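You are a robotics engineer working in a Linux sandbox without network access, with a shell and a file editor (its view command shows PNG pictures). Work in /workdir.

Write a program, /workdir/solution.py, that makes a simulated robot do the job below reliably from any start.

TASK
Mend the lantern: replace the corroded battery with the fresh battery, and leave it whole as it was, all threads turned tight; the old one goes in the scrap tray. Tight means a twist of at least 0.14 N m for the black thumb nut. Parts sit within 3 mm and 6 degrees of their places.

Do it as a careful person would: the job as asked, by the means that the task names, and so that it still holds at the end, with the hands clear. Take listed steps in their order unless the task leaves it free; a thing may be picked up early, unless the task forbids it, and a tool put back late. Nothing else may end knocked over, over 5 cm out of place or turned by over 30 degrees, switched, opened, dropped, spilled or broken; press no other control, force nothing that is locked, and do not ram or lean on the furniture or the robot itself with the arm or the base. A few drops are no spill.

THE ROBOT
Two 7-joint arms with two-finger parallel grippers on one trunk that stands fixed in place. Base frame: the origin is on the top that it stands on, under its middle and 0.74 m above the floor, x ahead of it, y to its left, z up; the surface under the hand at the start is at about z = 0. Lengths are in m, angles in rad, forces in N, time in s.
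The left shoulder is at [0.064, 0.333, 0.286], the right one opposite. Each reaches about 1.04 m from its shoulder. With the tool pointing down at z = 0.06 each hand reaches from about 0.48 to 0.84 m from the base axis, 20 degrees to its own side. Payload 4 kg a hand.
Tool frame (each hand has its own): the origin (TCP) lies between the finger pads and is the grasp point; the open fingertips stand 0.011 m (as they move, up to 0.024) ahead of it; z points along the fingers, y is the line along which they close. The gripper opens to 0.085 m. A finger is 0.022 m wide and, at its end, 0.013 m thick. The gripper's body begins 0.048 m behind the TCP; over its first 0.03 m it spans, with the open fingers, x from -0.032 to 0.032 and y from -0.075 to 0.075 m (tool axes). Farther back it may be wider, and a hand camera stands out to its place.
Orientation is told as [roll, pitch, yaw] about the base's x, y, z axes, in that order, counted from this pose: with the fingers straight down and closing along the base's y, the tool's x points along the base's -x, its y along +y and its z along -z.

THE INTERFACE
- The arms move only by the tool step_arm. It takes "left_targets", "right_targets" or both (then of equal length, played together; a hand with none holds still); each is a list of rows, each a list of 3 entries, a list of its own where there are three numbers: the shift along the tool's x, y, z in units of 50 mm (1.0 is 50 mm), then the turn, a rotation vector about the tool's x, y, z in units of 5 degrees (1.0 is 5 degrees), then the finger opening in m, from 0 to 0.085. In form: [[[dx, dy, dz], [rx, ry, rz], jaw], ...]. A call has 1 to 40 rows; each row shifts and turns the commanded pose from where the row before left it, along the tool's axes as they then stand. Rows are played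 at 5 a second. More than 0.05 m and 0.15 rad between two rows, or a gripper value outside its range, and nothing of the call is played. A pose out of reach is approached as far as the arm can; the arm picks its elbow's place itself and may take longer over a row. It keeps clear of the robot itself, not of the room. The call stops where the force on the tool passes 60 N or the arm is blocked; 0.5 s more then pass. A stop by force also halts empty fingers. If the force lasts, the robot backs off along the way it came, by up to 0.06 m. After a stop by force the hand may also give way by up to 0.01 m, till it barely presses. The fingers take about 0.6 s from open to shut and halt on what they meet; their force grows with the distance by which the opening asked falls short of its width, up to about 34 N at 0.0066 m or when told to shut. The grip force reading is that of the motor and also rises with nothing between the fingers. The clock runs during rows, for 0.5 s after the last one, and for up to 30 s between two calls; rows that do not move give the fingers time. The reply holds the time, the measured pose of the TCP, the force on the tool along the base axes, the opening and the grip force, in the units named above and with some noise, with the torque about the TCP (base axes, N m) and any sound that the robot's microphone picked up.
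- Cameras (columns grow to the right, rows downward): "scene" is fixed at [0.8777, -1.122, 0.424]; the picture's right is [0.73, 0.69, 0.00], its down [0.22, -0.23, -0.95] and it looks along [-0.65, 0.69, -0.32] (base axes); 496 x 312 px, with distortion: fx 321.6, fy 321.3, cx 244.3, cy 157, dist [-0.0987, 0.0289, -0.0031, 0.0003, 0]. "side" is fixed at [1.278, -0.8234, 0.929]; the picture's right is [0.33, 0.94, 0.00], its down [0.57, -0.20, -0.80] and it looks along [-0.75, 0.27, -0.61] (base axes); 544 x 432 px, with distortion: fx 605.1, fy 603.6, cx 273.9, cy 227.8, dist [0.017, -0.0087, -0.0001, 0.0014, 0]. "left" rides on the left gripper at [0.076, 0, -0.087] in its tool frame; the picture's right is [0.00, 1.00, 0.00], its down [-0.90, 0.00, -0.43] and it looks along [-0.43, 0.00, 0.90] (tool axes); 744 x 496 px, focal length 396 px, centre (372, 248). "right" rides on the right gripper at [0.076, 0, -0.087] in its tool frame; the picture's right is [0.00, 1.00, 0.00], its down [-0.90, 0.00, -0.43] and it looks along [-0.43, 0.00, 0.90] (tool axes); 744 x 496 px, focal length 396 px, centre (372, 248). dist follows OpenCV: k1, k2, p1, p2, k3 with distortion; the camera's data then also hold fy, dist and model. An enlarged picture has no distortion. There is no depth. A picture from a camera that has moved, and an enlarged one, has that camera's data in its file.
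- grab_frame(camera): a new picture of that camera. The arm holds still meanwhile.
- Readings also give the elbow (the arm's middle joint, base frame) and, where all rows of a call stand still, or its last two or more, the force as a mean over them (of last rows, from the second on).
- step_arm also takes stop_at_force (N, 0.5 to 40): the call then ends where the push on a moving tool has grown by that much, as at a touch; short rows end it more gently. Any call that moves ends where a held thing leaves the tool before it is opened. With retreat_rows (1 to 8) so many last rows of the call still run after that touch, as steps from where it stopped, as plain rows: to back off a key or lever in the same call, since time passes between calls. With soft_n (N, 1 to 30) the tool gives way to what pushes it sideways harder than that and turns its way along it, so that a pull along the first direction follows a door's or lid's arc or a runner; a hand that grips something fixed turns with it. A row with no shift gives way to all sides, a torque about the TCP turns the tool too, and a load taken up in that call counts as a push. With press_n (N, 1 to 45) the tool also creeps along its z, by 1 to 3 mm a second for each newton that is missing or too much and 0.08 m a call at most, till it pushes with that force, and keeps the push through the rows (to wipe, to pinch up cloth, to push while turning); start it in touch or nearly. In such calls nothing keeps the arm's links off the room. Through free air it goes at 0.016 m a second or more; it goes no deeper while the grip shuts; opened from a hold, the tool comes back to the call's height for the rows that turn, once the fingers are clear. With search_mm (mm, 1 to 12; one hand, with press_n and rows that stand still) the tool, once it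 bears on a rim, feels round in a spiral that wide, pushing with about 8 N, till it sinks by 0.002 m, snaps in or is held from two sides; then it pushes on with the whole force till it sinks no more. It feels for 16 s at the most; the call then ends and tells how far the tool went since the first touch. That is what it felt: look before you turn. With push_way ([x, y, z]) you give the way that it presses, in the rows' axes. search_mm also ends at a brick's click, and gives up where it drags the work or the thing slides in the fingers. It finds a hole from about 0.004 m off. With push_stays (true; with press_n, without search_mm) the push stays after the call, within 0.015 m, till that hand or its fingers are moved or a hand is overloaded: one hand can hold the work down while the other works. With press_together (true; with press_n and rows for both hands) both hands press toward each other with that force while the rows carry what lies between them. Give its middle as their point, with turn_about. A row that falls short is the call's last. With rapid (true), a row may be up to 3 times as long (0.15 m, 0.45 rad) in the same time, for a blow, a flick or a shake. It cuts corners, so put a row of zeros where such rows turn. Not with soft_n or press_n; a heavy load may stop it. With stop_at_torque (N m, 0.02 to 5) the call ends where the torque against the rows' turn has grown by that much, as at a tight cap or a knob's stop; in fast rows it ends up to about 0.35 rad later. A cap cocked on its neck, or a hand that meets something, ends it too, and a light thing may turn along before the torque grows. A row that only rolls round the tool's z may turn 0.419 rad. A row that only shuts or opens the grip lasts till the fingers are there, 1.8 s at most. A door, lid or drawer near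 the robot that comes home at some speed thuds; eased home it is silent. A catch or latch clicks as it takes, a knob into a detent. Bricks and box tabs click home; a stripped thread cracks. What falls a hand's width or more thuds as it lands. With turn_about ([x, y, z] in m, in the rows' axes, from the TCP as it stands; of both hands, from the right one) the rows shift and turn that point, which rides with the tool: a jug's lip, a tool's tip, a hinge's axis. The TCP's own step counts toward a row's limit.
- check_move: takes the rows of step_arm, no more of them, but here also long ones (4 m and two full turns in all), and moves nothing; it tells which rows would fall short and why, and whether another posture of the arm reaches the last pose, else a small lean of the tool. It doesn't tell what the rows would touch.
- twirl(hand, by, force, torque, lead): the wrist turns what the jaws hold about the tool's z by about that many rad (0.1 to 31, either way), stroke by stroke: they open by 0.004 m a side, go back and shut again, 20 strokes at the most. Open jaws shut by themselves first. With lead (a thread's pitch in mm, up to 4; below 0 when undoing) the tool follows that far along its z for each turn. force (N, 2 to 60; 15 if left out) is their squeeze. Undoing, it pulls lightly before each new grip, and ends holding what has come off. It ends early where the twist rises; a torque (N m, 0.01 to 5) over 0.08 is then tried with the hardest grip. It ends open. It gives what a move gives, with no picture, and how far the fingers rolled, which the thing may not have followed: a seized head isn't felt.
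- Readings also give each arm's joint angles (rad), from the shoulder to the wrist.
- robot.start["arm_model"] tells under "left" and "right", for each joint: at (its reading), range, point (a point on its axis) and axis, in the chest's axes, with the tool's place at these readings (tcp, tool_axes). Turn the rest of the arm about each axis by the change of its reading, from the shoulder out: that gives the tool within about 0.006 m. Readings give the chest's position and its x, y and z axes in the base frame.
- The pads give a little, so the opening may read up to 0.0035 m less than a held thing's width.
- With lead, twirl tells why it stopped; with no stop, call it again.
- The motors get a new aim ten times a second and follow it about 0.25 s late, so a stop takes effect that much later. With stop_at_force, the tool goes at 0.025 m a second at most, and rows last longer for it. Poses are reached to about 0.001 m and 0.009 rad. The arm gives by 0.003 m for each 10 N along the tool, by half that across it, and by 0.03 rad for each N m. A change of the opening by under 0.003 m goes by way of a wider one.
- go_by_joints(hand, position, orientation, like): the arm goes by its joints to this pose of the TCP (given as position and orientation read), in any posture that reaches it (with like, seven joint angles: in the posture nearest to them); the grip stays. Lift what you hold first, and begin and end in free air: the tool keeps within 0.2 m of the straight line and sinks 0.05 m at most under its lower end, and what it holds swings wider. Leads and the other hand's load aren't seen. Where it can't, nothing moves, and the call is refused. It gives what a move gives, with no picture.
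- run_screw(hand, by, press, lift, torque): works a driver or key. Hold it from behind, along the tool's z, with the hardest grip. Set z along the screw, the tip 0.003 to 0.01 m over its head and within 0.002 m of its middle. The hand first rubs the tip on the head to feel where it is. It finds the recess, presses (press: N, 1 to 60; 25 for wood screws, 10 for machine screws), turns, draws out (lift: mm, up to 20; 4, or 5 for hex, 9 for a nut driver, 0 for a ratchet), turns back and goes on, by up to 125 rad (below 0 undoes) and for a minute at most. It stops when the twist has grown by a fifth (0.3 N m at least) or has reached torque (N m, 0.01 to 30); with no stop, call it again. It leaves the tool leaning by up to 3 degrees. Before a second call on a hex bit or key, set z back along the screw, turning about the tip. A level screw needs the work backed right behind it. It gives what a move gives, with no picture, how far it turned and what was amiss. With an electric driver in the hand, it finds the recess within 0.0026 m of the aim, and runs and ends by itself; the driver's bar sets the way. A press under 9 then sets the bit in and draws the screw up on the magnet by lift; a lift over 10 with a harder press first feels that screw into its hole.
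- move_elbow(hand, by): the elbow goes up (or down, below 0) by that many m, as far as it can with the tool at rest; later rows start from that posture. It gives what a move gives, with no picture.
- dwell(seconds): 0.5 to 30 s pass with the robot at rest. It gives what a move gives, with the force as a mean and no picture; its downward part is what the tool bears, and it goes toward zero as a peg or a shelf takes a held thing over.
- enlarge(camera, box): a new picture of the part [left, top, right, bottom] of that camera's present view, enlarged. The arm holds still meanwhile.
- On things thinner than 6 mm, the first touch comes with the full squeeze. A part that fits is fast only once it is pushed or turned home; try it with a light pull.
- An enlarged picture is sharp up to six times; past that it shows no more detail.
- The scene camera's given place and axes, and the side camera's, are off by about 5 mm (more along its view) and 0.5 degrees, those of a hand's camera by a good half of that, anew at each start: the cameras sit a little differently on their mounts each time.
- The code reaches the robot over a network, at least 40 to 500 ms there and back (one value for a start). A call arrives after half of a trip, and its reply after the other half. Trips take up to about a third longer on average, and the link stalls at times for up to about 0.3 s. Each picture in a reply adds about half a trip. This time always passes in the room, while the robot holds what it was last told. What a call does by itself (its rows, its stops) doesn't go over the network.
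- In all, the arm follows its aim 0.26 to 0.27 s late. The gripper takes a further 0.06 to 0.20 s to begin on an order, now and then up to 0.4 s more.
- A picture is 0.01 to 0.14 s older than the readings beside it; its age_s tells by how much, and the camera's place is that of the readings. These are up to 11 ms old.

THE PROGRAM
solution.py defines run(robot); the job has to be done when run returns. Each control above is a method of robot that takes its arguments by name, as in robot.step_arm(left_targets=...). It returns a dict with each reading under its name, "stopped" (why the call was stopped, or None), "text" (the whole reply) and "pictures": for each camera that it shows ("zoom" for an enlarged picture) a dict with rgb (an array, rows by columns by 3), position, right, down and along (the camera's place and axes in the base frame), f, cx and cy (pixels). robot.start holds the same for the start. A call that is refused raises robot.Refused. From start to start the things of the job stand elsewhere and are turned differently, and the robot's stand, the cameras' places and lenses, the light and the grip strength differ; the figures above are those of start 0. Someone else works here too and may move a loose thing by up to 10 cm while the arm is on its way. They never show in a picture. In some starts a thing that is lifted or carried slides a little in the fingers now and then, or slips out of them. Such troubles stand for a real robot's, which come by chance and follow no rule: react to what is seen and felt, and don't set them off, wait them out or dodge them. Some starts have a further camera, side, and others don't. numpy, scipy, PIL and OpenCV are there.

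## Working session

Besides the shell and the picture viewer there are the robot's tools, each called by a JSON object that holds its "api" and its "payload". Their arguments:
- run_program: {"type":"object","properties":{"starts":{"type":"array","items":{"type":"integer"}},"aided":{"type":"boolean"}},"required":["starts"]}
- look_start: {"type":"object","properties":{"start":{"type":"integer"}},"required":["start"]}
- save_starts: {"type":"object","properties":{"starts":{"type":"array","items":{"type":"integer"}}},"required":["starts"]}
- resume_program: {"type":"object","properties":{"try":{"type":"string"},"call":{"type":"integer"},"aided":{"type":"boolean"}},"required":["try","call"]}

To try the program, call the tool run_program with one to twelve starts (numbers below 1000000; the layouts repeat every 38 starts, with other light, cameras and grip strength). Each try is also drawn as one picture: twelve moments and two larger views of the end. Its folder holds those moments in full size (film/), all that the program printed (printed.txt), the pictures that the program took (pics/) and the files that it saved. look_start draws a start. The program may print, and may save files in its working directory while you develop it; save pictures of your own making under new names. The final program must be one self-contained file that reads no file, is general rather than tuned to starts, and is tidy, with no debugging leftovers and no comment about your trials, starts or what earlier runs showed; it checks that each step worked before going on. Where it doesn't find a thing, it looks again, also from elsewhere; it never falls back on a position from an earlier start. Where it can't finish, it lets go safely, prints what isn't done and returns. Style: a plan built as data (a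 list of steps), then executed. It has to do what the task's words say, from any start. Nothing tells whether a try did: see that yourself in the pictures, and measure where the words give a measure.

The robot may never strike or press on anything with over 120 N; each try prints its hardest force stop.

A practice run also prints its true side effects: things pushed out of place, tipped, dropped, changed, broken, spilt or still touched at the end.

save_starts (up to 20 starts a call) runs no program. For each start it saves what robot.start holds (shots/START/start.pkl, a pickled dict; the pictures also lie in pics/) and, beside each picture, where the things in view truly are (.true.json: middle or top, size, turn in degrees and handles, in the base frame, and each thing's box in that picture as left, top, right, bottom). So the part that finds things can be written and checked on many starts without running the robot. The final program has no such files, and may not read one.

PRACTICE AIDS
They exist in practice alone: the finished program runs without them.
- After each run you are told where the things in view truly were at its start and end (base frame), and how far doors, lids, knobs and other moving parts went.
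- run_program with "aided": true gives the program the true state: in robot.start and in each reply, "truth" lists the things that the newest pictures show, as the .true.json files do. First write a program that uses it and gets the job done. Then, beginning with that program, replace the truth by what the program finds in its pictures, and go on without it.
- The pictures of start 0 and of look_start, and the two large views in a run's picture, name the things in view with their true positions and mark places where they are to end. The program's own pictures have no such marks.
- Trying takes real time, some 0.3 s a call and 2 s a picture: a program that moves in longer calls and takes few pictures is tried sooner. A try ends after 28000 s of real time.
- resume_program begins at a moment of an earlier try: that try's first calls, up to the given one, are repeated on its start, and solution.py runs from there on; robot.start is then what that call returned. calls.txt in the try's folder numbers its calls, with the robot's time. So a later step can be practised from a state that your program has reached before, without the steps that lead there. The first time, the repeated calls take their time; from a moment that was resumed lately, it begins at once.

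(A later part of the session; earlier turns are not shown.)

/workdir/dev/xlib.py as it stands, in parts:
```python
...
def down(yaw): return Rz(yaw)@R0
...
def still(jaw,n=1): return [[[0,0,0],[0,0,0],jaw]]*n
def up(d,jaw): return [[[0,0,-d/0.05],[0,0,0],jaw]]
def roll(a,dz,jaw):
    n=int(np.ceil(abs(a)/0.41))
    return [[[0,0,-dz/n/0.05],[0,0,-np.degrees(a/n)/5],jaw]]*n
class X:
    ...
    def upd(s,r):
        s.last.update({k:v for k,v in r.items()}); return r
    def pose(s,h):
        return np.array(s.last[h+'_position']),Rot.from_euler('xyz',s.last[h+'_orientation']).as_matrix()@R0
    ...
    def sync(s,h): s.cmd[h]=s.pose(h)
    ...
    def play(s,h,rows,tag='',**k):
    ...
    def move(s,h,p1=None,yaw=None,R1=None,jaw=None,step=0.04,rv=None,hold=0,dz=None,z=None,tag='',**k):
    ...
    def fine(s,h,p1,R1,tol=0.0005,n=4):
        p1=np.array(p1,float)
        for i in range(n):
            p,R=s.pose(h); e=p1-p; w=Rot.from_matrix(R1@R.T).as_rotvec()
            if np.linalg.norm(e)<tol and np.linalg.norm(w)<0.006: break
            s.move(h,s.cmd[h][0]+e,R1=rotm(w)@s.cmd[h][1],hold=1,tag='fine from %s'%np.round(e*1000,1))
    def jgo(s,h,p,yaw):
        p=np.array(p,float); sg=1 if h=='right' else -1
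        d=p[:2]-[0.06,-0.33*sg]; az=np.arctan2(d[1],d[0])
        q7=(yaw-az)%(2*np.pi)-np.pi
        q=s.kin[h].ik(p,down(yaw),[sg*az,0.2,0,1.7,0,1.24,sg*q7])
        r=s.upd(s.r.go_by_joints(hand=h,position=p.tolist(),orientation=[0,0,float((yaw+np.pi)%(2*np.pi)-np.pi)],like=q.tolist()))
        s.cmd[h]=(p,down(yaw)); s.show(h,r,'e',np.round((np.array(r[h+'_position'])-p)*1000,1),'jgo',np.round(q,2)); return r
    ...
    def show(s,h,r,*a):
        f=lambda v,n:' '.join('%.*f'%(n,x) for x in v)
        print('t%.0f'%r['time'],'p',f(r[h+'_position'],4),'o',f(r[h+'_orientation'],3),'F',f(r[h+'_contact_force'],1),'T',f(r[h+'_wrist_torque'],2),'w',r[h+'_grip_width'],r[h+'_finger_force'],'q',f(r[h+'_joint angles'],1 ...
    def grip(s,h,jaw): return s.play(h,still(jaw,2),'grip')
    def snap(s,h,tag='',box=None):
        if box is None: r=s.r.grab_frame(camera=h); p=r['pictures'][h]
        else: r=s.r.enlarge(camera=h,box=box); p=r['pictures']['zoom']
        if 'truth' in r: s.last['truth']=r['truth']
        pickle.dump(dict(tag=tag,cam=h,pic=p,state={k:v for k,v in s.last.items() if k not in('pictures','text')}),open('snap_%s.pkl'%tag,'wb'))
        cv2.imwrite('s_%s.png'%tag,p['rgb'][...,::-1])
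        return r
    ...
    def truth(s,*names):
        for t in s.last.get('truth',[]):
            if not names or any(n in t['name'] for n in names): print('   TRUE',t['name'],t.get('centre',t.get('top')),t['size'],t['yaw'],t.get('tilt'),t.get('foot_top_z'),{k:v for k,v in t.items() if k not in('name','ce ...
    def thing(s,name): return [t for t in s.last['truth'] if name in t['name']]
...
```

```bash
cd /workdir; R=$(ls -d runs/* | tail -1); cat $R/printed.txt | sed 's/\[0.022, 0.022, 0.018\]//; s/the commanded pose now lies on.*//' | cut -c1-330 | tail -n +7 | head -48
```

```text
t277 p 0.3814 -0.5589 0.2397 o -0.002 0.000 2.405 F 0.2 0.2 0.0 T -0.01 -0.02 0.02 w 0.022 12.7 q -0.6 0.3 0.0 1.8 -0.0 1.1 -0.1 e [ 2.3  0.2 -0.3] 
   TRUE red lantern body [0.279, -0.414, 0.08] [0.156, 0.1, 0.159] -117.0 0 [0.0, 0.159] 
   TRUE black thumb nut [0.383, -0.56, 0.223]  -156.0 1 [0.213, 0.232] 
   TRUE black thumb nut [0.29, -0.64, 0.009]  -132.0 0 [0.0, 0.018] 
t282 p 0.3058 -0.3543 0.2001 o -0.001 -0.002 -1.743 F 0.3 -0.2 -0.5 T 0.00 0.00 -0.03 w 0.022 12.6 q -0.3 0.0 -0.2 2.2 0.0 0.9 1.5 e [0.2 0.5 0.1] jgo [-0.11  0.    0.    2.24  0.    0.89  1.51]
   TRUE red lantern body [0.279, -0.414, 0.08] [0.156, 0.1, 0.159] -117.0 0 [0.0, 0.159] 
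   TRUE black thumb nut [0.306, -0.353, 0.183]  -34.0 1 [0.174, 0.192] 
   TRUE black thumb nut [0.29, -0.64, 0.009]  -132.0 0 [0.0, 0.018] 
t287 p 0.3057 -0.3553 0.1854 o -0.003 -0.002 -1.743 F 0.3 0.0 0.5 T 0.00 -0.01 0.03 w 0.022 12.9 q -0.3 0.0 -0.2 2.3 0.0 0.8 1.5 e [ 0.1 -0.5 10.4]  stopped in row 17 (right hand): the force on the tool changed by as much as was asked; 
   TRUE black thumb nut [0.306, -0.354, 0.168]  -34.0 1 [0.159, 0.178] 
   TRUE black thumb nut [0.29, -0.64, 0.009]  -132.0 0 [0.0, 0.018] 
t310 p 0.3056 -0.3547 0.1832 o 0.004 -0.003 -2.794 F -0.2 0.5 -0.5 T -0.01 -0.01 0.03 w 0.0 27.0 q -0.2 0.0 -0.1 2.3 0.0 0.8 0.4 fingers rolled: 4.189 strokes: 2 stopped: the grip shut on nothing
   TRUE black thumb nut [0.312, -0.383, 0.163]  28.0 90 [0.148, 0.178] 
   TRUE black thumb nut [0.29, -0.64, 0.009]  -132.0 0 [0.0, 0.018] 
t313 p 0.3056 -0.3547 0.1832 o 0.004 -0.003 -2.794 F 0.7 0.2 0.1 T 0.00 -0.01 -0.01 w 0.0 26.6 q -0.2 0.0 -0.1 2.3 0.0 0.8 0.4 fingers rolled: 0.0 strokes: 0 stopped: the jaws are shut, and hold nothing
   TRUE black thumb nut [0.312, -0.383, 0.163]  28.0 90 [0.148, 0.178] 
   TRUE black thumb nut [0.29, -0.64, 0.009]  -132.0 0 [0.0, 0.018] 
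t315 p 0.3056 -0.3547 0.1832 o 0.004 -0.003 -2.794 F -0.3 -0.1 -1.1 T -0.01 0.00 -0.01 w 0.0 27.0 q -0.2 0.0 -0.1 2.3 0.0 0.8 0.4 fingers rolled: 0.0 strokes: 0 stopped: the jaws are shut, and hold nothing
   TRUE black thumb nut [0.312, -0.383, 0.163]  28.0 90 [0.148, 0.178] 
   TRUE black thumb nut [0.29, -0.64, 0.009]  -132.0 0 [0.0, 0.018] 
t317 p 0.3051 -0.3544 0.2520 o 0.003 0.000 -2.794 F -0.7 0.4 -0.9 T 0.00 0.00 -0.02 w 0.0338 0.0 q -0.2 -0.1 -0.1 2.1 -0.0 1.1 0.5 e [-0.5  0.3  2. ] 
t320 p 0.2897 -0.6400 0.2400 o 0.000 0.002 2.400 F 1.2 -0.1 0.8 T 0.01 0.00 -0.02 w 0.0338 0.0 q -0.9 0.3 -0.0 1.8 0.0 1.1 0.2 e [-0.3  0.   0. ] jgo [-0.94  0.26  0.    1.79  0.    1.1   0.19]
t321 p 0.2906 -0.6396 0.0594 o 0.000 0.002 2.400 F -0.1 0.1 0.2 T -0.01 0.01 0.03 w 0.0361 0.1 q -0.9 0.6 0.0 2.0 -0.0 0.5 0.2 e [ 0.6  0.4 -0.6] 
t323 p 0.2897 -0.6397 0.0609 o 0.000 -0.005 2.400 F -0.1 0.3 -0.2 T -0.01 0.01 0.01 w 0.0361 0.1 q -0.9 0.6 0.0 2.0 -0.0 0.5 0.2 e [0.3 0.7 0.3] fine from [-0.6 -0.4  0.6]
t324 p 0.2892 -0.6393 0.0255 o -0.002 -0.007 2.400 F 0.0 -0.5 0.4 T 0.01 0.00 0.00 w 0.0361 0.1 q -0.9 0.7 0.0 2.1 -0.0 0.4 0.2 e [-0.2  1.1 -0.5] 
t326 p 0.2895 -0.6394 0.0258 o 0.000 -0.005 2.402 F 0.6 -0.9 0.3 T -0.01 0.01 0.01 w 0.0222 13.5 q -0.9 0.7 0.0 2.1 -0.0 0.4 0.2 e [ 0.1  1.  -0.2] grip
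t328 p 0.2903 -0.6421 0.2404 o 0.000 -0.005 2.400 F 0.7 0.2 -0.4 T -0.03 -0.03 0.01 w 0.0222 13.6 q -0.9 0.3 0.0 1.8 -0.0 1.1 0.2 e [ 0.9 -1.7  0.4] 
   TRUE red lantern body [0.284, -0.417, 0.08] [0.156, 0.1, 0.159] -117.0 0 [0.0, 0.159] 
   TRUE black thumb nut [0.314, -0.382, 0.163]  28.0 90 [0.148, 0.179] 
   TRUE black thumb nut [0.291, -0.643, 0.224]  -132.0 0 [0.215, 0.233] 
t333 p 0.2483 -0.4688 0.2002 o 0.000 0.002 -2.279 F -0.3 0.8 -0.4 T 0.00 0.01 0.00 w 0.0222 13.6 q -0.8 -0.0 -0.1 2.3 -0.0 0.9 1.5 e [-0.1  0.   0.2] jgo [-0.64 -0.03  0.    2.27  0.    0.89  1.5 ]
   TRUE red lantern body [0.284, -0.417, 0.08] [0.156, 0.1, 0.159] -117.0 0 [0.0, 0.159] 
   TRUE black thumb nut [0.314, -0.382, 0.163]  28.0 90 [0.148, 0.179] 
   TRUE black thumb nut [0.249, -0.468, 0.183]  -40.0 0 [0.174, 0.192] 
t337 p 0.2481 -0.4683 0.1845 o 0.000 0.002 -2.279 F 0.3 -0.4 1.3 T 0.01 0.03 -0.02 w 0.0222 12.6 q -0.8 0.0 -0.1 2.3 0.0 0.8 1.5 e [-0.3  0.5  9.5]  stopped in row 18 (right hand): the force on the tool changed by as much as was asked; 
   TRUE black thumb nut [0.314, -0.382, 0.163]  28.0 90 [0.148, 0.179] 
   TRUE black thumb nut [0.249, -0.468, 0.168]  -40.0 0 [0.159, 0.177] 
t342 p 0.2482 -0.4689 0.1839 o -0.002 -0.004 1.005 F -0.5 0.1 -0.7 T 0.00 0.01 0.00 w 0.0222 13.0 q -0.7 0.0 -0.1 2.3 -0.0 0.8 -1.5 e [ 0.1 -0.6 -0.2] stroke 0
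t344 p 0.2486 -0.4693 0.1872 o -0.002 -0.003 1.009 F -0.1 -0.1 -0.7 T -0.04 0.01 0.03 w 0.0222 13.0 q -0.7 0.0 -0.1 2.3 -0.0 0.8 -1.5 e [ 0.5 -1.   1.1] pull
t344 p 0.2484 -0.4691 0.1846 o 0.000 -0.003 1.009 F 0.1 -0.1 -0.1 T 0.01 -0.01 0.02 w 0.0222 13.5 q -0.7 0.0 -0.1 2.3 -0.0 0.8 -1.5 e [ 0.3 -0.8  0.5] 
t349 p 0.2489 -0.4690 0.1836 o 0.003 0.000 -2.274 F -0.5 -0.6 0.0 T 0.02 -0.02 0.04 w 0.0322 0.1 q -0.7 0.0 -0.0 2.3 0.0 0.8 1.5 e [ 0.8 -0.7 -0.5] 
t353 p 0.2489 -0.4687 0.1832 o -0.001 0.000 1.004 F 0.3 0.1 0.8 T 0.01 -0.02 -0.02 w 0.0217 13.0 q -0.6 0.0 0.0 2.3 -0.0 0.8 -1.5 e [ 0.8 -0.4 -0.5] stroke 1
t355 p 0.2489 -0.4682 0.1853 o -0.002 0.000 1.007 F 0.3 -0.1 0.7 T -0.01 0.01 0.00 w 0.0217 13.4 q -0.6 0.0 0.0 2.3 -0.0 0.8 -1.5 e [ 0.8  0.1 -0.4] pull
t356 p 0.2485 -0.4687 0.1839 o -0.002 0.000 1.005 F 0.3 -1.5 0.2 T 0.02 0.02 0.01 w 0.0217 13.3 q -0.6 0.0 0.0 2.3 -0.0 0.8 -1.5 e [ 0.4 -0.4  0.2] 
t360 p 0.2484 -0.4691 0.1832 o 0.003 -0.004 -2.278 F 0.9 0.6 0.4 T -0.01 0.00 0.01 w 0.0322 0.0 q -0.6 0.0 0.0 2.3 0.0 0.8 1.5 e [ 0.3 -0.8 -0.5] 
t364 p 0.2485 -0.4686 0.1834 o -0.001 -0.002 1.002 F 0.4 -0.5 -0.5 T 0.01 0.03 0.00 w 0.0224 15.8 q -0.5 0.0 0.1 2.3 -0.0 0.8 -1.5 e [ 0.4 -0.3  0.1] stroke 2
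t366 p 0.2487 -0.4686 0.1849 o -0.002 -0.002 1.003 F 0.1 0.5 -0.7 T 0.01 -0.01 0.02 w 0.0224 16.5 q -0.5 0.0 0.1 2.3 -0.0 0.8 -1.5 e [ 0.6 -0.3 -0.4] pull
t367 p 0.2489 -0.4685 0.1834 o -0.002 -0.002 1.003 F 0.4 0.6 -0.2 T -0.02 0.01 0.01 w 0.0224 16.0 q -0.5 0.0 0.1 2.3 -0.0 0.8 -1.5 e [ 0.8 -0.2  0.1] 
```

```bash
cd /workdir; cat > dev/x10.py <<'EOF'
def fetch(x,h,P,s,tag,off):
    a=np.radians(-117); ex=np.array([np.cos(a),np.sin(a),0]); N=np.array([0.279,-0.414,0])+s*0.064*ex
    az=np.arctan2(N[1]+0.33,N[0]-0.06); y0=az+np.pi+1.5
    x.jgo(h,[P[0],P[1],0.24],2.4); x.move(h,z=0.06,jaw=0.036); x.fine(h,[P[0],P[1],0.06],down(2.4),n=1); x.move(h,z=0.026,step=0.01); x.grip(h,0.018); x.move(h,z=0.25)
    x.jgo(h,[N[0],N[1],0.24],y0); x.move(h,z=0.193); x.snap(h,tag+'over'); x.truth('nut','body')
    b=x.thing('body')[0]; a=np.radians(b['yaw']); N=np.array(b['centre'])+s*0.064*np.array([np.cos(a),np.sin(a),0])
    n=min(x.thing('nut'),key=lambda t:np.linalg.norm(np.array(t['centre'])[:2]-N[:2])); p=x.pose(h)[0]+(N-n['centre'])*[1,1,0]+[off,0,0]
    x.fine(h,p,down(y0),n=3); x.snap(h,tag+'over2')
    x.move(h,z=0.175,step=0.001,stop_at_force=3); x.snap(h,tag+'on'); x.truth('nut')
def run(robot):
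    x=X(robot); h='right'; x.jaw[h]=0.036; G=0.018
    x.move(h,z=0.25)
    fetch(x,h,(0.38,-0.559),-1,'a',0)
    for i in range(3):
        r=x.play(h,roll(-1,0,G),'press turn',press_n=4)
        r=x.play(h,up(0.003,G)+still(G,3),'pull')
        x.play(h,up(-0.003,G))
    x.snap(h,'eng'); x.truth('nut')
    for i in range(2):
        r=x.upd(x.r.twirl(hand=h,by=[18,31][i],force=15,torque=0.22,lead=0.8)); x.sync(h); x.show(h,r); x.snap(h,'tw%d'%i); x.truth('nut','body')
    x.jaw[h]=0.034; x.move(h,z=0.25)
    fetch(x,h,(0.29,-0.64),1,'b',0.002)
    r=x.play(h,still(G,2),'search',press_n=5,search_mm=4); x.snap(h,'srch'); x.truth('nut','body')
    for i in range(18):
        r=x.play(h,still(G)+up(-0.0004,G)+roll(-3,0,G),'stroke %d'%i,stop_at_torque=0.12)
        if r['stopped']: break
        if i in(0,1):
            x.play(h,up(0.002,G)+still(G,3),'pull'); x.play(h,up(-0.002,G))
        x.play(h,still(0.032)+roll(3,0,0.032))
    x.snap(h,'run'); x.truth('nut')
    x.grip(h,0)
    for i in range(14):
        r=x.play(h,roll(-0.06,0,0)+still(0,3),'tight')
        if abs(r[h+'_wrist_torque'][2])>0.45: break
    x.grip(h,0.034); x.move(h,z=0.25); x.snap(h,'end'); x.truth('nut','body')
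EOF
cat dev/xlib.py dev/x10.py > solution.py
```

```text
(no output)
```

{"api": "resume_program", "payload": {"try": "009_start0", "call": 86, "aided": true}}

```text
start 0: the program ran to its end; ended at 630 s after 96 calls; force stops 0; side effects: none; picture: runs/018_start0/film.png
truly, at the start (base frame, m): red lantern body middle [0.278, -0.412, 0.08], turned -118.0 degrees; fresh battery middle [0.553, -0.535, 0.024], turned 24.0 degrees; white lamp deck middle [0.278, -0.412, 0.101], turned -118.0 degrees; clear lantern globe middle [0.278, -0.412, 0.107], turned -118.0 degrees; red lantern hood middle [0.278, -0.412, 0.159], turned -118.0 degrees; black thumb nut middle [0.308, -0.356, 0.161], turned -118.0 degrees; black thumb nut middle [0.248, -0.468, 0.161], turned -118.0 degrees; scrap top [0.467, -0.662, 0.004], turned -46.0 degrees; leaflet middle [0.443, -0.074, 0.133], turned -29.0 degrees; scrap tray middle [0.467, -0.662, 0.016], turned -46.0 degrees
truly, at the end (base frame, m): red lantern body middle [0.297, -0.444, 0.08], turned -147.0 degrees; fresh battery middle [0.553, -0.535, 0.024], turned 24.0 degrees; white lamp deck middle [0.297, -0.444, 0.101], turned -147.0 degrees; clear lantern globe middle [0.297, -0.444, 0.107], turned -147.0 degrees; red lantern hood middle [0.297, -0.444, 0.159], turned -148.0 degrees; black thumb nut middle [0.351, -0.409, 0.162], turned -118.0 degrees; black thumb nut middle [0.243, -0.478, 0.161], turned -81.0 degrees; scrap top [0.467, -0.662, 0.004], turned -46.0 degrees; leaflet middle [0.443, -0.074, 0.133], turned -29.0 degrees; scrap tray middle [0.467, -0.662, 0.016], turned -46.0 degrees
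6 32.3 q -0.4 0.0 0.3 2.3 -0.0 0.8 -0.3 e [ 0.5 -1.4  0.1] tight
t608 p 0.2449 -0.4783 0.1763 o 0.000 0.000 2.068 F 1.7 -1.0 2.6 T 0.03 0.03 0.07 w 0.0216 32.3 q -0.4 0.0 0.3 2.3 -0.0 0.8 -0.4 e [ 0.5 -1.3  0.1] tight
t610 p 0.2438 -0.4776 0.1764 o 0.000 -0.002 2.012 F -3.2 0.9 0.1 T -0.03 0.01 0.14 w 0.0216 32.2 q -0.4 0.0 0.3 2.3 -0.0 0.8 -0.4 e [-0.6 -0.6  0.2] tight
t612 p 0.2440 -0.4778 0.1764 o 0.000 0.000 1.951 F 0.8 -0.1 0.3 T -0.01 0.06 0.08 w 0.0216 32.1 q -0.4 0.0 0.3 2.3 -0.0 0.8 -0.5 e [-0.4 -0.8  0.2] tight
t613 p 0.2447 -0.4781 0.1763 o 0.000 0.000 1.890 F 0.1 -0.2 -0.9 T -0.08 -0.04 0.16 w 0.0216 31.8 q -0.4 0.0 0.3 2.3 -0.0 0.8 -0.6 e [ 0.3 -1.1  0.1] tight
t615 p 0.2443 -0.4778 0.1763 o 0.000 0.000 1.829 F -1.9 0.7 -2.9 T -0.02 -0.03 0.06 w 0.0216 31.8 q -0.3 0.0 0.3 2.3 -0.0 0.8 -0.6 e [-0.1 -0.8  0.1] tight
t617 p 0.2442 -0.4777 0.1763 o 0.000 0.000 1.766 F 0.3 1.0 0.1 T -0.05 -0.05 0.08 w 0.0216 32.6 q -0.3 0.0 0.3 2.3 -0.0 0.8 -0.7 e [-0.2 -0.7  0.1] tight
t618 p 0.2434 -0.4772 0.1768 o 0.002 0.002 1.707 F 0.2 0.5 -2.6 T -0.04 0.04 0.10 w 0.0216 32.1 q -0.3 0.0 0.3 2.3 -0.0 0.8 -0.7 e [-1.  -0.2  0.6] tight
t620 p 0.2435 -0.4770 0.1769 o 0.002 0.002 1.648 F -1.5 0.6 -2.2 T 0.04 -0.01 0.07 w 0.0216 32.6 q -0.3 0.0 0.3 2.3 -0.0 0.8 -0.8 e [-0.9  0.   0.7] tight
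t622 p 0.2436 -0.4762 0.1769 o 0.004 0.003 1.590 F 0.2 0.2 -3.1 T -0.04 0.03 0.04 w 0.0216 33.0 q -0.3 0.0 0.3 2.3 -0.0 0.8 -0.9 e [-0.8  0.8  0.7] tight
t623 p 0.2442 -0.4765 0.1766 o 0.000 0.000 1.527 F -0.6 0.0 0.4 T -0.06 0.09 0.02 w 0.0216 32.5 q -0.3 0.0 0.3 2.3 -0.0 0.8 -0.9 e [-0.2  0.5  0.4] tight
t624 p 0.2439 -0.4777 0.1769 o 0.002 0.000 1.470 F -1.3 -0.1 -0.5 T -0.04 -0.01 0.05 w 0.0216 32.5 q -0.3 0.0 0.3 2.3 -0.0 0.8 -1.0 e [-0.5 -0.7  0.7] tight
t626 p 0.2437 -0.4772 0.1764 o 0.000 -0.002 1.407 F -0.3 -0.5 -0.3 T -0.03 -0.02 0.05 w 0.0216 33.2 q -0.3 0.0 0.3 2.3 -0.0 0.8 -1.0 e [-0.7 -0.2  0.2] tight
t628 p 0.2437 -0.4771 0.1760 o 0.000 -0.002 1.407 F 0.3 -0.9 -0.2 T 0.00 0.00 0.01 w 0.034 0.1 q -0.3 0.0 0.3 2.3 -0.0 0.8 -1.0 e [-0.7 -0.1 -0.2] grip
t629 p 0.2436 -0.4765 0.2501 o -0.003 0.000 1.407 F 0.7 0.1 0.6 T 0.03 0.02 0.04 w 0.0343 0.1 q -0.3 -0.1 0.3 2.2 0.0 1.1 -1.1 e [-0.8  0.5  0.1] 
   TRUE red lantern body [0.297, -0.444, 0.08] [0.156, 0.1, 0.159] -147.0 0 [0.0, 0.159] 
   TRUE black thumb nut [0.351, -0.409, 0.162] [0.022, 0.022, 0.018] -118.0 0 [0.153, 0.171] 
   TRUE black thumb nut [0.243, -0.478, 0.161] [0.022, 0.022, 0.018] -81.0 0 [0.152, 0.17]
```

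```bash
cd /workdir; R=$(ls -d runs/* | tail -1); cat $R/printed.txt | sed 's/\[0.022, 0.022, 0.018\]//; s/the commanded pose now lies on.*//; s/ q [-0-9. ]*//' | grep -v "fine from\|jgo\|0.009\]" | cut -c1-260 | tail -n +6 | head -56
```

```text
t283 p 0.3076 -0.3558 0.1931 o 0.000 -0.002 -1.749 F 0.3 0.0 -0.9 T -0.03 0.02 0.04 w 0.0215 13.2e [-0.5  1.2  0.1] 
   TRUE red lantern body [0.279, -0.414, 0.08] [0.156, 0.1, 0.159] -117.0 0 [0.0, 0.159] 
   TRUE black thumb nut [0.308, -0.354, 0.178]  -31.0 0 [0.168, 0.187] 
t291 p 0.3067 -0.3569 0.1813 o -0.002 0.000 -1.749 F -1.1 -0.4 0.1 T 0.00 -0.03 0.00 w 0.0215 12.9e [-0.6  0.7  6.3]  stopped in row 14 (right hand): the force on the tool changed by as much as was asked; 
   TRUE black thumb nut [0.307, -0.355, 0.166]  -29.0 0 [0.157, 0.175] 
t294 p 0.3070 -0.3567 0.1811 o -0.004 0.000 -2.747 F -1.8 2.2 2.5 T 0.01 -0.05 0.01 w 0.0215 12.8e [ 0.3  0.2 -0.2] press turn
t295 p 0.3071 -0.3573 0.1811 o -0.004 0.000 -2.749 F -0.2 0.9 0.0 T -0.04 -0.02 -0.03 w 0.0215 13.3e [ 0.1 -0.6 -3. ] pull
t296 p 0.3072 -0.3573 0.1811 o -0.004 0.000 -2.749 F -1.0 0.6 4.9 T -0.03 0.03 -0.04 w 0.0215 13.0e [ 0.2 -0.6  0. ] 
t298 p 0.3072 -0.3561 0.1811 o -0.005 0.002 2.536 F 1.1 3.3 4.7 T -0.02 0.06 0.03 w 0.0215 12.7e [0.2 0.6 0. ] press turn
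t300 p 0.3066 -0.3565 0.1811 o -0.005 0.000 2.536 F 1.2 1.5 -3.4 T -0.03 -0.03 0.01 w 0.0215 12.9e [-0.6 -0.4 -3. ] pull
t301 p 0.3070 -0.3567 0.1811 o -0.005 0.000 2.534 F -1.8 2.6 5.6 T 0.00 0.06 -0.02 w 0.0215 12.3e [-0.2 -0.6  0. ] 
t303 p 0.3087 -0.3569 0.1807 o -0.005 -0.005 1.536 F 0.5 1.5 4.5 T -0.08 -0.01 0.03 w 0.0215 12.7e [ 1.5 -0.8 -0.4] press turn
t305 p 0.3069 -0.3576 0.1810 o -0.002 -0.002 1.527 F -1.6 -0.7 -3.5 T 0.01 -0.10 0.00 w 0.0215 13.0e [-1.8 -0.7 -2.7] pull
t306 p 0.3071 -0.3574 0.1810 o 0.000 0.000 1.527 F -2.5 -1.2 4.6 T 0.07 -0.04 0.00 w 0.0215 13.2e [-1.6 -0.5  0.3] 
   TRUE black thumb nut [0.307, -0.359, 0.166]  159.0 0 [0.157, 0.175] 
t366 p 0.3070 -0.3587 0.1806 o -0.009 0.005 0.314 F 0.7 -0.1 -0.4 T -0.01 0.02 0.01 w 0.0323 0.0fingers rolled: 13.788 strokes: 5
   TRUE red lantern body [0.278, -0.416, 0.08] [0.156, 0.1, 0.159] -117.0 0 [0.0, 0.159] 
   TRUE black thumb nut [0.307, -0.359, 0.164]  91.0 0 [0.155, 0.173] 
t438 p 0.3074 -0.3597 0.1782 o -0.010 0.003 0.309 F -0.5 0.2 -0.4 T -0.01 0.00 -0.02 w 0.032 0.1fingers rolled: 15.708 strokes: 6
   TRUE red lantern body [0.278, -0.417, 0.08] [0.156, 0.1, 0.159] -117.0 0 [0.0, 0.159] 
   TRUE black thumb nut [0.307, -0.36, 0.162]  -88.0 0 [0.153, 0.171] 
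t440 p 0.3097 -0.3627 0.2486 o -0.010 0.005 0.309 F -0.3 0.0 -0.4 T 0.04 0.00 0.00 w 0.034 0.0e [ 2.3 -3.  -1.4] 
t451 p 0.2915 -0.6406 0.0621 o 0.003 0.002 2.398 F 0.5 -0.5 0.5 T -0.01 -0.02 0.02 w 0.0359 0.0e [ 1.5 -0.6  2.1] 
t453 p 0.2882 -0.6395 0.0263 o -0.002 -0.002 2.400 F 1.1 1.1 0.5 T -0.01 0.02 -0.05 w 0.0359 0.0e [-0.3 -0.1  0.3] 
t455 p 0.2883 -0.6391 0.0260 o -0.002 -0.003 2.400 F 0.8 0.2 0.4 T 0.00 0.01 -0.01 w 0.0221 16.1e [-0.2  0.3  0. ] grip
t457 p 0.2860 -0.6378 0.2499 o -0.002 -0.002 2.400 F 0.1 -0.4 0.3 T 0.01 -0.02 0.01 w 0.0221 15.8e [-2.5  1.6 -0.1] 
t463 p 0.2500 -0.4691 0.1936 o 0.004 0.002 -2.280 F 0.2 -0.5 -0.3 T -0.02 0.01 0.02 w 0.0212 14.0e [0.1 1.9 0.6] 
   TRUE red lantern body [0.278, -0.417, 0.08] [0.156, 0.1, 0.159] -117.0 0 [0.0, 0.159] 
   TRUE black thumb nut [0.307, -0.36, 0.162]  -88.0 0 [0.153, 0.171] 
   TRUE black thumb nut [0.251, -0.468, 0.177]  -28.0 0 [0.168, 0.186] 
t470 p 0.2507 -0.4754 0.1849 o 0.002 0.002 -2.280 F -0.4 -0.9 1.7 T -0.02 0.00 0.01 w 0.0212 14.1e [0.1 0.1 9.9]  stopped in row 10 (right hand): the force on the tool changed by as much as was asked; 
   TRUE black thumb nut [0.307, -0.36, 0.162]  -88.0 0 [0.153, 0.171] 
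   TRUE black thumb nut [0.252, -0.474, 0.168]  -28.0 0 [0.159, 0.178] 
t487 p 0.2461 -0.4783 0.1820 o 0.000 0.002 -2.281 F 2.7 -1.2 3.0 T 0.04 -0.01 -0.05 w 0.0212 14.2e [-4.6 -2.9 -2.9] search the right tool went since the first touch: [-0.0048, -0.0027, -0.0026]
   TRUE red lantern body [0.277, -0.42, 0.08] [0.156, 0.1, 0.159] -117.0 0 [0.0, 0.159] 
   TRUE black thumb nut [0.306, -0.363, 0.162]  -88.0 0 [0.153, 0.171] 
   TRUE black thumb nut [0.247, -0.477, 0.166]  -28.0 0 [0.157, 0.175] 
t492 p 0.2462 -0.4778 0.1815 o -0.003 -0.002 1.002 F 2.7 -1.0 2.9 T 0.00 -0.03 0.01 w 0.0212 14.3e [ 0.1  0.5 -0.1] stroke 0
t493 p 0.2452 -0.4770 0.1816 o 0.000 0.000 1.000 F -0.6 -1.5 -3.7 T -0.04 -0.06 -0.03 w 0.0212 14.4e [-0.9  1.3 -2. ] pull
t494 p 0.2452 -0.4771 0.1815 o -0.002 -0.001 1.000 F -1.8 0.7 2.3 T -0.01 0.04 -0.05 w 0.0212 14.2e [-0.9  1.2 -0.1] 
t498 p 0.2446 -0.4776 0.1797 o -0.002 -0.002 -2.281 F 0.2 0.1 -0.3 T -0.01 0.02 0.01 w 0.0317 0.0e [-1.5  0.7 -1.9] 
t503 p 0.2442 -0.4776 0.1799 o 0.000 -0.002 0.998 F -1.2 -1.1 0.2 T 0.03 -0.02 -0.03 w 0.0216 12.8e [-1.9  0.7 -1.3] stroke 1
t504 p 0.2440 -0.4774 0.1801 o 0.000 0.000 1.002 F -0.1 0.1 -4.6 T -0.02 0.03 0.02 w 0.0216 13.4e [-2.1  0.9 -3.1] pull
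t505 p 0.2441 -0.4777 0.1799 o 0.000 -0.002 1.002 F -0.4 -0.4 1.4 T -0.01 0.02 -0.01 w 0.0216 13.4e [-2.   0.6 -1.3] 
t510 p 0.2440 -0.4780 0.1803 o -0.005 -0.002 -2.278 F -0.3 0.9 -0.4 T -0.04 0.00 0.01 w 0.0317 0.1e [-2.1  0.3 -0.9] 
t514 p 0.2450 -0.4785 0.1797 o -0.002 0.003 1.002 F 0.9 -0.5 -0.7 T -0.01 0.04 0.01 w 0.0223 13.5e [-1.1 -0.2 -1.1] stroke 2
t518 p 0.2447 -0.4788 0.1792 o 0.002 -0.004 -2.281 F 0.0 0.1 0.0 T 0.00 -0.01 0.00 w 0.032 0.0e [-1.4 -0.5 -1.6] 
t523 p 0.2446 -0.4785 0.1790 o 0.002 -0.004 1.000 F 0.0 0.3 -0.4 T 0.02 0.02 0.07 w 0.0217 12.7e [-1.5 -0.2 -1.4] stroke 3
t527 p 0.2460 -0.4780 0.1790 o -0.002 -0.005 -2.281 F 0.9 -0.2 0.2 T 0.02 0.06 0.00 w 0.0315 0.2e [-0.1  0.3 -1.4] 
t531 p 0.2446 -0.4776 0.1783 o 0.000 -0.002 1.000 F -1.6 0.1 -0.7 T 0.00 0.02 -0.01 w 0.0213 13.2e [-1.5  0.7 -1.7] stroke 4
t536 p 0.2449 -0.4774 0.1788 o 0.004 -0.002 -2.280 F -0.4 1.5 -0.3 T -0.03 -0.02 -0.02 w 0.0325 0.2e [-1.2  0.9 -1.2] 
t540 p 0.2451 -0.4780 0.1785 o 0.002 -0.002 1.000 F -0.7 -0.3 0.0 T 0.02 0.01 0.01 w 0.0218 13.4e [-1.   0.3 -1.1] stroke 5
t544 p 0.2449 -0.4780 0.1780 o -0.005 -0.003 -2.276 F 0.8 0.2 0.7 T 0.00 -0.01 0.00 w 0.0319 0.1e [-1.2  0.3 -1.6] 
t548 p 0.2442 -0.4776 0.1773 o 0.000 -0.002 0.997 F -0.5 -0.2 -0.2 T 0.01 0.00 0.00 w 0.022 13.2e [-1.9  0.7 -1.9] stroke 6
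t553 p 0.2449 -0.4778 0.1782 o -0.003 -0.002 -2.276 F 1.7 -1.3 -0.2 T 0.03 0.09 0.01 w 0.032 0.0e [-1.2  0.5 -1. ] 
t557 p 0.2442 -0.4783 0.1774 o 0.001 0.000 0.996 F -1.4 -1.3 0.7 T 0.01 -0.04 0.04 w 0.0213 12.6e [-1.9 -0.  -1.4] stroke 7
```

```bash
cd /workdir; R=$(ls -d runs/* | tail -1); cat $R/printed.txt | sed 's/\[0.022, 0.022, 0.018\]//; s/the commanded pose now lies on.*//; s/ q [-0-9. ]*/ /' | grep -A22 "stroke 7" | cut -c1-220; python - <<'EOF'
import json,glob
R=sorted(glob.glob('/workdir/runs/*'))[-1]
for l in open(R+'/log.jsonl'):
    d=json.loads(l)
    if d['call']=='twirl': print(d['args'],round(d['real']),{k:v for k,v in d['reply'].items() if k not in('text','truth') and 'left' not in k and 'chest' not in k})
EOF
```

```text
t557 p 0.2442 -0.4783 0.1774 o 0.001 0.000 0.996 F -1.4 -1.3 0.7 T 0.01 -0.04 0.04 w 0.0213 12.6 e [-1.9 -0.  -1.4] stroke 7
t561 p 0.2440 -0.4781 0.1771 o -0.004 -0.004 -2.279 F -0.5 0.6 -0.2 T 0.04 -0.05 0.01 w 0.0319 0.1 e [-2.1  0.2 -1.7] 
t567 p 0.2447 -0.4780 0.1762 o -0.002 0.000 0.998 F -0.2 -0.7 0.2 T 0.03 0.02 0.03 w 0.0213 13.4 e [-1.4  0.3 -2.2] stroke 8
t572 p 0.2444 -0.4783 0.1766 o 0.000 -0.001 -2.281 F -0.5 0.2 -0.3 T 0.00 0.00 -0.01 w 0.0315 0.0 e [-1.7 -0.  -1.8] 
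t576 p 0.2448 -0.4779 0.1764 o 0.000 -0.002 1.000 F -0.3 -0.4 0.1 T 0.04 -0.01 -0.01 w 0.0222 13.1 e [-1.3  0.4 -1.6] stroke 9
t581 p 0.2444 -0.4779 0.1771 o -0.003 0.000 -2.281 F -0.9 0.6 0.2 T 0.04 -0.04 0.02 w 0.032 0.1 e [-1.7  0.4 -0.9] 
t585 p 0.2447 -0.4780 0.1766 o 0.000 -0.002 1.000 F 0.0 -0.2 -0.5 T 0.03 0.01 0.00 w 0.0221 13.2 e [-1.4  0.3 -1. ] stroke 10
t589 p 0.2444 -0.4778 0.1766 o -0.003 -0.003 -2.279 F 0.8 0.1 -0.9 T 0.01 -0.03 -0.03 w 0.0319 0.0 e [-1.7  0.5 -1. ] 
t594 p 0.2445 -0.4776 0.1765 o -0.002 -0.002 1.004 F -0.5 0.5 0.1 T -0.02 -0.01 0.01 w 0.0211 13.1 e [-1.6  0.7 -0.7] stroke 11
t598 p 0.2446 -0.4781 0.1761 o 0.004 0.000 -2.276 F 0.1 -0.5 -0.2 T -0.03 0.01 0.00 w 0.0315 0.0 e [-1.5  0.2 -1.1] 
t602 p 0.2444 -0.4770 0.1762 o 0.000 -0.002 2.246 F -0.5 0.5 0.2 T -0.04 0.05 0.00 w 0.0216 12.9 e [-1.7  1.3 -0.6] stroke 12 stopped in row 8 (right hand): the torque grew by the amount asked; the commanded pose is now 
   TRUE black thumb nut [0.308, -0.366, 0.162]  -90.0 0 [0.153, 0.171] 
   TRUE black thumb nut [0.245, -0.478, 0.161]  -33.0 0 [0.152, 0.17] 
t604 p 0.2444 -0.4770 0.1762 o 0.000 -0.002 2.246 F 0.0 0.6 -0.2 T -0.03 -0.03 0.01 w 0.0216 32.3 e [0. 0. 0.] grip
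t605 p 0.2447 -0.4773 0.1762 o 0.000 -0.002 2.187 F -1.8 1.9 0.4 T -0.02 0.02 0.06 w 0.0216 32.4 e [ 0.3 -0.3  0. ] tight
t607 p 0.2449 -0.4784 0.1763 o 0.000 -0.002 2.126 F -0.2 -0.6 1.0 T -0.02 -0.01 -0.01 w 0.0216 32.3 e [ 0.5 -1.4  0.1] tight
t608 p 0.2449 -0.4783 0.1763 o 0.000 0.000 2.068 F 1.7 -1.0 2.6 T 0.03 0.03 0.07 w 0.0216 32.3 e [ 0.5 -1.3  0.1] tight
t610 p 0.2438 -0.4776 0.1764 o 0.000 -0.002 2.012 F -3.2 0.9 0.1 T -0.03 0.01 0.14 w 0.0216 32.2 e [-0.6 -0.6  0.2] tight
t612 p 0.2440 -0.4778 0.1764 o 0.000 0.000 1.951 F 0.8 -0.1 0.3 T -0.01 0.06 0.08 w 0.0216 32.1 e [-0.4 -0.8  0.2] tight
t613 p 0.2447 -0.4781 0.1763 o 0.000 0.000 1.890 F 0.1 -0.2 -0.9 T -0.08 -0.04 0.16 w 0.0216 31.8 e [ 0.3 -1.1  0.1] tight
t615 p 0.2443 -0.4778 0.1763 o 0.000 0.000 1.829 F -1.9 0.7 -2.9 T -0.02 -0.03 0.06 w 0.0216 31.8 e [-0.1 -0.8  0.1] tight
t617 p 0.2442 -0.4777 0.1763 o 0.000 0.000 1.766 F 0.3 1.0 0.1 T -0.05 -0.05 0.08 w 0.0216 32.6 e [-0.2 -0.7  0.1] tight
t618 p 0.2434 -0.4772 0.1768 o 0.002 0.002 1.707 F 0.2 0.5 -2.6 T -0.04 0.04 0.10 w 0.0216 32.1 e [-1.  -0.2  0.6] tight
{'hand': 'right', 'by': 18, 'force': 15, 'torque': 0.22, 'lead': 0.8} 71 {'stopped': None, 'time': 365.5, 'right_position': [0.307, -0.3587, 0.1806], 'right_orientation': [-0.009, 0.005, 0.314], 'right_contact_force': [0.7, -0.1, -0.4], 'right_mean force': [-0.01, -0.09, -0.05], 'right_wrist_torque': [-0.01, 0.02, 0.01], 'right_grip_width': 0.0323, 'right_finger_force': 0.0, 'right_joint angles': [0.033, 0.045, 0.148, 2.283, 0.003, 0.815, -2.716], 'right_elbow': [0.0805, -0.3345, 0.7069], 'fingers rolled': 13.788, 'strokes': 5}
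{'hand': 'right', 'by': 31, 'force': 15, 'torque': 0.22, 'lead': 0.8} 97 {'stopped': None, 'time': 437.7, 'right_position': [0.3074, -0.3597, 0.1782], 'right_orientation': [-0.01, 0.003, 0.309], 'right_contact_force': [-0.5, 0.2, -0.4], 'right_mean force': [0.26, -0.04, -0.52], 'right_wrist_torque': [-0.01, 0.0, -0.02], 'right_grip_width': 0.032, 'right_finger_force': 0.1, 'right_joint angles': [0.061, 0.049, 0.18, 2.29, 0.003, 0.801, -2.716], 'right_elbow': [0.0801, -0.3338, 0.7043], 'fingers rolled': 15.708, 'strokes': 6}
```

```bash
cd /workdir; R=$(ls -d runs/* | tail -1); tail -24 $R/calls.txt | head -8; cat > dev/x11.py <<'EOF'
def st(x,h,tag):
    x.snap(h,tag); b=x.thing('body')[0]; print('    body',b['centre'][:2],b['yaw'],'nuts',[(t['yaw']-b['yaw'],t['centre'][2]) for t in x.thing('nut')], x.last.get(h+'_mean force'))
def run(robot):
    x=X(robot); h='right'; x.jaw[h]=0.0; G=0.0
    x.grip(h,0); st(x,h,'s0')
    x.play(h,still(0,5),'press',press_n=25); st(x,h,'s1')
    for i in range(9):
        r=x.play(h,roll(-0.05,0,0)*2,'tight',press_n=25); st(x,h,'t%d'%i)
        if abs(r[h+'_wrist_torque'][2])>0.4: break
    print({k:v for k,v in r.items() if 'right' in k})
    r=x.upd(x.r.dwell(seconds=2)); x.show(h,r,'dwell'); print({k:v for k,v in r.items() if 'mean' in k})
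    for i in range(6):
        r=x.play(h,roll(0.02,0,0)*3,'loose',press_n=25); st(x,h,'l%d'%i)
EOF
cat dev/xlib.py dev/x11.py > solution.py
```

```text
159 585.0 s step_arm
160 589.2 s step_arm
161 593.6 s step_arm
162 598.0 s step_arm
163 602.1 s step_arm
164 602.3 s grab_frame
165 603.8 s step_arm
166 605.3 s step_arm
```

{"api": "resume_program", "payload": {"try": "018_start0", "call": 164, "aided": true}}

```text
start 0: the program ran to its end; ended at 623 s after 25 calls; force stops 0; side effects: ln hood is still touched; ln thumb nut1 is still touched; picture: runs/019_start0/film.png
truly, at the start (base frame, m): red lantern body middle [0.278, -0.412, 0.08], turned -118.0 degrees; fresh battery middle [0.553, -0.535, 0.024], turned 24.0 degrees; white lamp deck middle [0.278, -0.412, 0.101], turned -118.0 degrees; clear lantern globe middle [0.278, -0.412, 0.107], turned -118.0 degrees; red lantern hood middle [0.278, -0.412, 0.159], turned -118.0 degrees; black thumb nut middle [0.308, -0.356, 0.161], turned -118.0 degrees; black thumb nut middle [0.248, -0.468, 0.161], turned -118.0 degrees; scrap top [0.467, -0.662, 0.004], turned -46.0 degrees; leaflet middle [0.443, -0.074, 0.133], turned -29.0 degrees; scrap tray middle [0.467, -0.662, 0.016], turned -46.0 degrees
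truly, at the end (base frame, m): red lantern body middle [0.279, -0.425, 0.08], turned -119.0 degrees; fresh battery middle [0.553, -0.535, 0.024], turned 24.0 degrees; white lamp deck middle [0.279, -0.425, 0.101], turned -119.0 degrees; clear lantern globe middle [0.279, -0.425, 0.107], turned -118.0 degrees; red lantern hood middle [0.279, -0.426, 0.159], turned -119.0 degrees; black thumb nut middle [0.31, -0.369, 0.162], turned -89.0 degrees; black thumb nut middle [0.249, -0.481, 0.161], turned -57.0 degrees; scrap top [0.467, -0.662, 0.004], turned -46.0 degrees; leaflet middle [0.443, -0.074, 0.133], turned -29.0 degrees; scrap tray middle [0.467, -0.662, 0.016], turned -46.0 degrees
0.0217 32.7 q -0.3 0.0 0.3 2.3 -0.0 0.8 -0.8 e [ 0.6 -0.5  0.2] tight
    body [0.28, -0.424] -120.0 nuts [(29.0, 0.162), (55.0, 0.161)] [-6.09, 1.59, 21.69]
t609 p 0.2478 -0.4776 0.1761 o -0.003 0.005 1.581 F -2.5 1.2 24.7 T 0.14 0.27 0.41 w 0.0217 33.4 q -0.3 0.0 0.3 2.3 -0.0 0.8 -0.9 e [ 0.3 -0.4 -0.4] tight
    body [0.28, -0.425] -120.0 nuts [(29.0, 0.162), (53.0, 0.161)] [-6.09, 1.59, 21.69]
{'right_position': [0.2478, -0.4776, 0.1761], 'right_orientation': [-0.003, 0.005, 1.581], 'right_contact_force': [-2.5, 1.2, 24.7], 'right_wrist_torque': [0.14, 0.27, 0.41], 'right_grip_width': 0.0217, 'right_finger_force': 33.4, 'right_joint angles': [-0.333, 0.024, 0.346, 2.327, -0.007, 0.787, -0.876], 'right_elbow': [0.0705, -0.3388, 0.7053], "right joints allow a turn about the tool's z of": [2.094, -3.84]}
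t612 p 0.2478 -0.4776 0.1761 o -0.003 0.007 1.578 F -2.4 1.2 23.4 T 0.13 0.25 0.39 w 0.0217 33.3 q -0.3 0.0 0.3 2.3 -0.0 0.8 -0.9 dwell
{'left_mean force': [0.07, 0.06, -0.08], 'right_mean force': [-2.39, 0.83, 23.82]}
t613 p 0.2478 -0.4774 0.1761 o -0.003 0.003 1.611 F -2.5 2.4 25.1 T 0.14 0.23 -0.34 w 0.0217 32.9 q -0.3 0.0 0.3 2.3 -0.0 0.8 -0.8 e [0.  0.2 0. ] loose
    body [0.28, -0.425] -120.0 nuts [(29.0, 0.162), (53.0, 0.161)] [-2.39, 0.83, 23.82]
t615 p 0.2476 -0.4770 0.1762 o -0.003 0.004 1.674 F -1.4 1.9 24.2 T 0.14 0.23 -0.40 w 0.0214 32.7 q -0.3 0.0 0.3 2.3 -0.0 0.8 -0.8 e [-0.2  0.4  0.1] loose
    body [0.28, -0.425] -120.0 nuts [(29.0, 0.162), (53.0, 0.161)] [-2.39, 0.83, 23.82]
t617 p 0.2475 -0.4768 0.1762 o -0.004 0.003 1.730 F -2.2 2.3 23.5 T 0.15 0.23 -0.46 w 0.0214 32.0 q -0.3 0.0 0.3 2.3 -0.0 0.8 -0.7 e [-0.1  0.2  0. ] loose
    body [0.28, -0.425] -120.0 nuts [(30.0, 0.162), (54.0, 0.161)] [-2.39, 0.83, 23.82]
t618 p 0.2475 -0.4771 0.1762 o -0.004 0.002 1.789 F -1.5 1.8 23.9 T 0.12 0.24 -0.55 w 0.0214 31.8 q -0.3 0.0 0.3 2.3 -0.0 0.8 -0.7 e [ 0.  -0.3  0. ] loose
    body [0.279, -0.425] -119.0 nuts [(29.0, 0.162), (56.0, 0.161)] [-2.39, 0.83, 23.82]
t620 p 0.2474 -0.4773 0.1762 o -0.004 0.002 1.852 F -2.1 1.7 25.1 T 0.14 0.27 -0.41 w 0.0214 32.2 q -0.3 0.0 0.3 2.3 -0.0 0.8 -0.6 e [-0.1 -0.2  0. ] loose
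    body [0.279, -0.425] -119.0 nuts [(30.0, 0.162), (59.0, 0.161)] [-2.39, 0.83, 23.82]
t622 p 0.2472 -0.4774 0.1762 o -0.004 0.002 1.916 F -2.2 2.0 24.3 T 0.16 0.25 -0.41 w 0.0214 31.5 q -0.3 0.0 0.3 2.3 -0.0 0.8 -0.5 e [-0.2 -0.1  0. ] loose
    body [0.279, -0.425] -119.0 nuts [(30.0, 0.162), (62.0, 0.161)] [-2.39, 0.83, 23.82]
```

```bash
cd /workdir; R=$(ls -d runs/* | tail -1); cat $R/printed.txt | sed 's/ q [-0-9. ]*/ /' | cut -c1-200 | head -24
```

```text
t601 p 0.2459 -0.4762 0.1776 o -0.003 0.002 1.963 F -1.9 -1.4 -0.7 T 0.02 0.02 0.02 w 0.0212 32.1 e [0.1 0.  0.1] grip
    body [0.279, -0.424] -120.0 nuts [(29.0, 0.162), (66.0, 0.161)] [-2.22, -1.78, 0.3]
t603 p 0.2462 -0.4763 0.1775 o -0.003 0.006 1.962 F -6.9 1.8 25.2 T -0.01 0.11 0.02 w 0.0212 32.4 e [ 0.4 -0.1  0. ] press
    body [0.279, -0.424] -120.0 nuts [(29.0, 0.162), (66.0, 0.161)] [-6.09, 1.59, 21.69]
t604 p 0.2464 -0.4767 0.1767 o -0.007 0.006 1.873 F -3.2 3.6 24.1 T -0.10 0.07 0.08 w 0.0212 32.0 e [ 0.2 -0.4 -0.8] tight
    body [0.279, -0.424] -120.0 nuts [(30.0, 0.162), (62.0, 0.161)] [-6.09, 1.59, 21.69]
t606 p 0.2469 -0.4767 0.1763 o -0.003 0.009 1.772 F -3.9 2.3 22.9 T -0.04 0.11 0.17 w 0.0212 32.1 e [ 0.5  0.  -0.4] tight
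    body [0.279, -0.424] -120.0 nuts [(30.0, 0.162), (58.0, 0.161)] [-6.09, 1.59, 21.69]
t608 p 0.2475 -0.4772 0.1765 o -0.004 0.007 1.681 F -3.9 3.9 24.3 T -0.04 0.36 0.40 w 0.0217 32.7 e [ 0.6 -0.5  0.2] tight
    body [0.28, -0.424] -120.0 nuts [(29.0, 0.162), (55.0, 0.161)] [-6.09, 1.59, 21.69]
t609 p 0.2478 -0.4776 0.1761 o -0.003 0.005 1.581 F -2.5 1.2 24.7 T 0.14 0.27 0.41 w 0.0217 33.4 e [ 0.3 -0.4 -0.4] tight
    body [0.28, -0.425] -120.0 nuts [(29.0, 0.162), (53.0, 0.161)] [-6.09, 1.59, 21.69]
{'right_position': [0.2478, -0.4776, 0.1761], 'right_orientation': [-0.003, 0.005, 1.581], 'right_contact_force': [-2.5, 1.2, 24.7], 'right_wrist_torque': [0.14, 0.27, 0.41], 'right_grip_width': 0.021
t612 p 0.2478 -0.4776 0.1761 o -0.003 0.007 1.578 F -2.4 1.2 23.4 T 0.13 0.25 0.39 w 0.0217 33.3 dwell
{'left_mean force': [0.07, 0.06, -0.08], 'right_mean force': [-2.39, 0.83, 23.82]}
t613 p 0.2478 -0.4774 0.1761 o -0.003 0.003 1.611 F -2.5 2.4 25.1 T 0.14 0.23 -0.34 w 0.0217 32.9 e [0.  0.2 0. ] loose
    body [0.28, -0.425] -120.0 nuts [(29.0, 0.162), (53.0, 0.161)] [-2.39, 0.83, 23.82]
t615 p 0.2476 -0.4770 0.1762 o -0.003 0.004 1.674 F -1.4 1.9 24.2 T 0.14 0.23 -0.40 w 0.0214 32.7 e [-0.2  0.4  0.1] loose
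    body [0.28, -0.425] -120.0 nuts [(29.0, 0.162), (53.0, 0.161)] [-2.39, 0.83, 23.82]
t617 p 0.2475 -0.4768 0.1762 o -0.004 0.003 1.730 F -2.2 2.3 23.5 T 0.15 0.23 -0.46 w 0.0214 32.0 e [-0.1  0.2  0. ] loose
    body [0.28, -0.425] -120.0 nuts [(30.0, 0.162), (54.0, 0.161)] [-2.39, 0.83, 23.82]
t618 p 0.2475 -0.4771 0.1762 o -0.004 0.002 1.789 F -1.5 1.8 23.9 T 0.12 0.24 -0.55 w 0.0214 31.8 e [ 0.  -0.3  0. ] loose
    body [0.279, -0.425] -119.0 nuts [(29.0, 0.162), (56.0, 0.161)] [-2.39, 0.83, 23.82]
t620 p 0.2474 -0.4773 0.1762 o -0.004 0.002 1.852 F -2.1 1.7 25.1 T 0.14 0.27 -0.41 w 0.0214 32.2 e [-0.1 -0.2  0. ] loose
```

```bash
cd /workdir; cat > dev/x11.py <<'EOF'
def st(x,h,r,tag):
    x.snap(h,tag); b=x.thing('body')[0]; open('res.txt','a').write('%s yaw %.3f z %.4f F %s Tz %.2f | body %s %s nuts %s | %s\n'%(tag,r[h+'_orientation'][2],r[h+'_position'][2],r[h+'_contact_force'],r[h+'_wrist_torque'][2],b['centre'][:2],b['yaw'],[(t['yaw']-b['yaw']) for t in x.thing('nut')],str(r['stopped'])[:150]))
def run(robot):
    x=X(robot); h='right'; x.jaw[h]=0.032
    x.move(h,z=0.181)
    r=x.upd(x.r.twirl(hand=h,by=6,force=15,torque=0.22,lead=0.8)); x.sync(h); x.show(h,r); st(x,h,r,'twirl')
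    x.jaw[h]=0.032; x.move(h,z=0.181); x.grip(h,0)
    for t in (0.1,0.15,0.2,0.25,0.3):
        r=x.play(h,roll(0.02,0,0)*6,'loose',stop_at_torque=t); st(x,h,r,'loose%.2f'%t)
        x.grip(h,0.032); x.grip(h,0)
    r=x.play(h,roll(0.5,0,0)); st(x,h,r,'back')
    for t in (0.06,0.1,0.15,0.2,0.25,0.3):
        x.grip(h,0.032); x.grip(h,0)
        r=x.play(h,roll(-0.03,0,0)*(30 if t<0.11 else 10),'t',stop_at_torque=t); st(x,h,r,'tight%.2f'%t)
    for t in (0.2,0.25,0.3,0.35):
        x.grip(h,0.032); x.move(h,z=0.182); x.grip(h,0); x.play(h,still(0,3),press_n=12)
        r=x.play(h,roll(-0.03,0,0)*8,'t',stop_at_torque=t,press_n=12); st(x,h,r,'press%.2f'%t)
    x.grip(h,0.032); x.move(h,z=0.25)
EOF
cat dev/xlib.py dev/x11.py > solution.py
```

```text
(no output)
```

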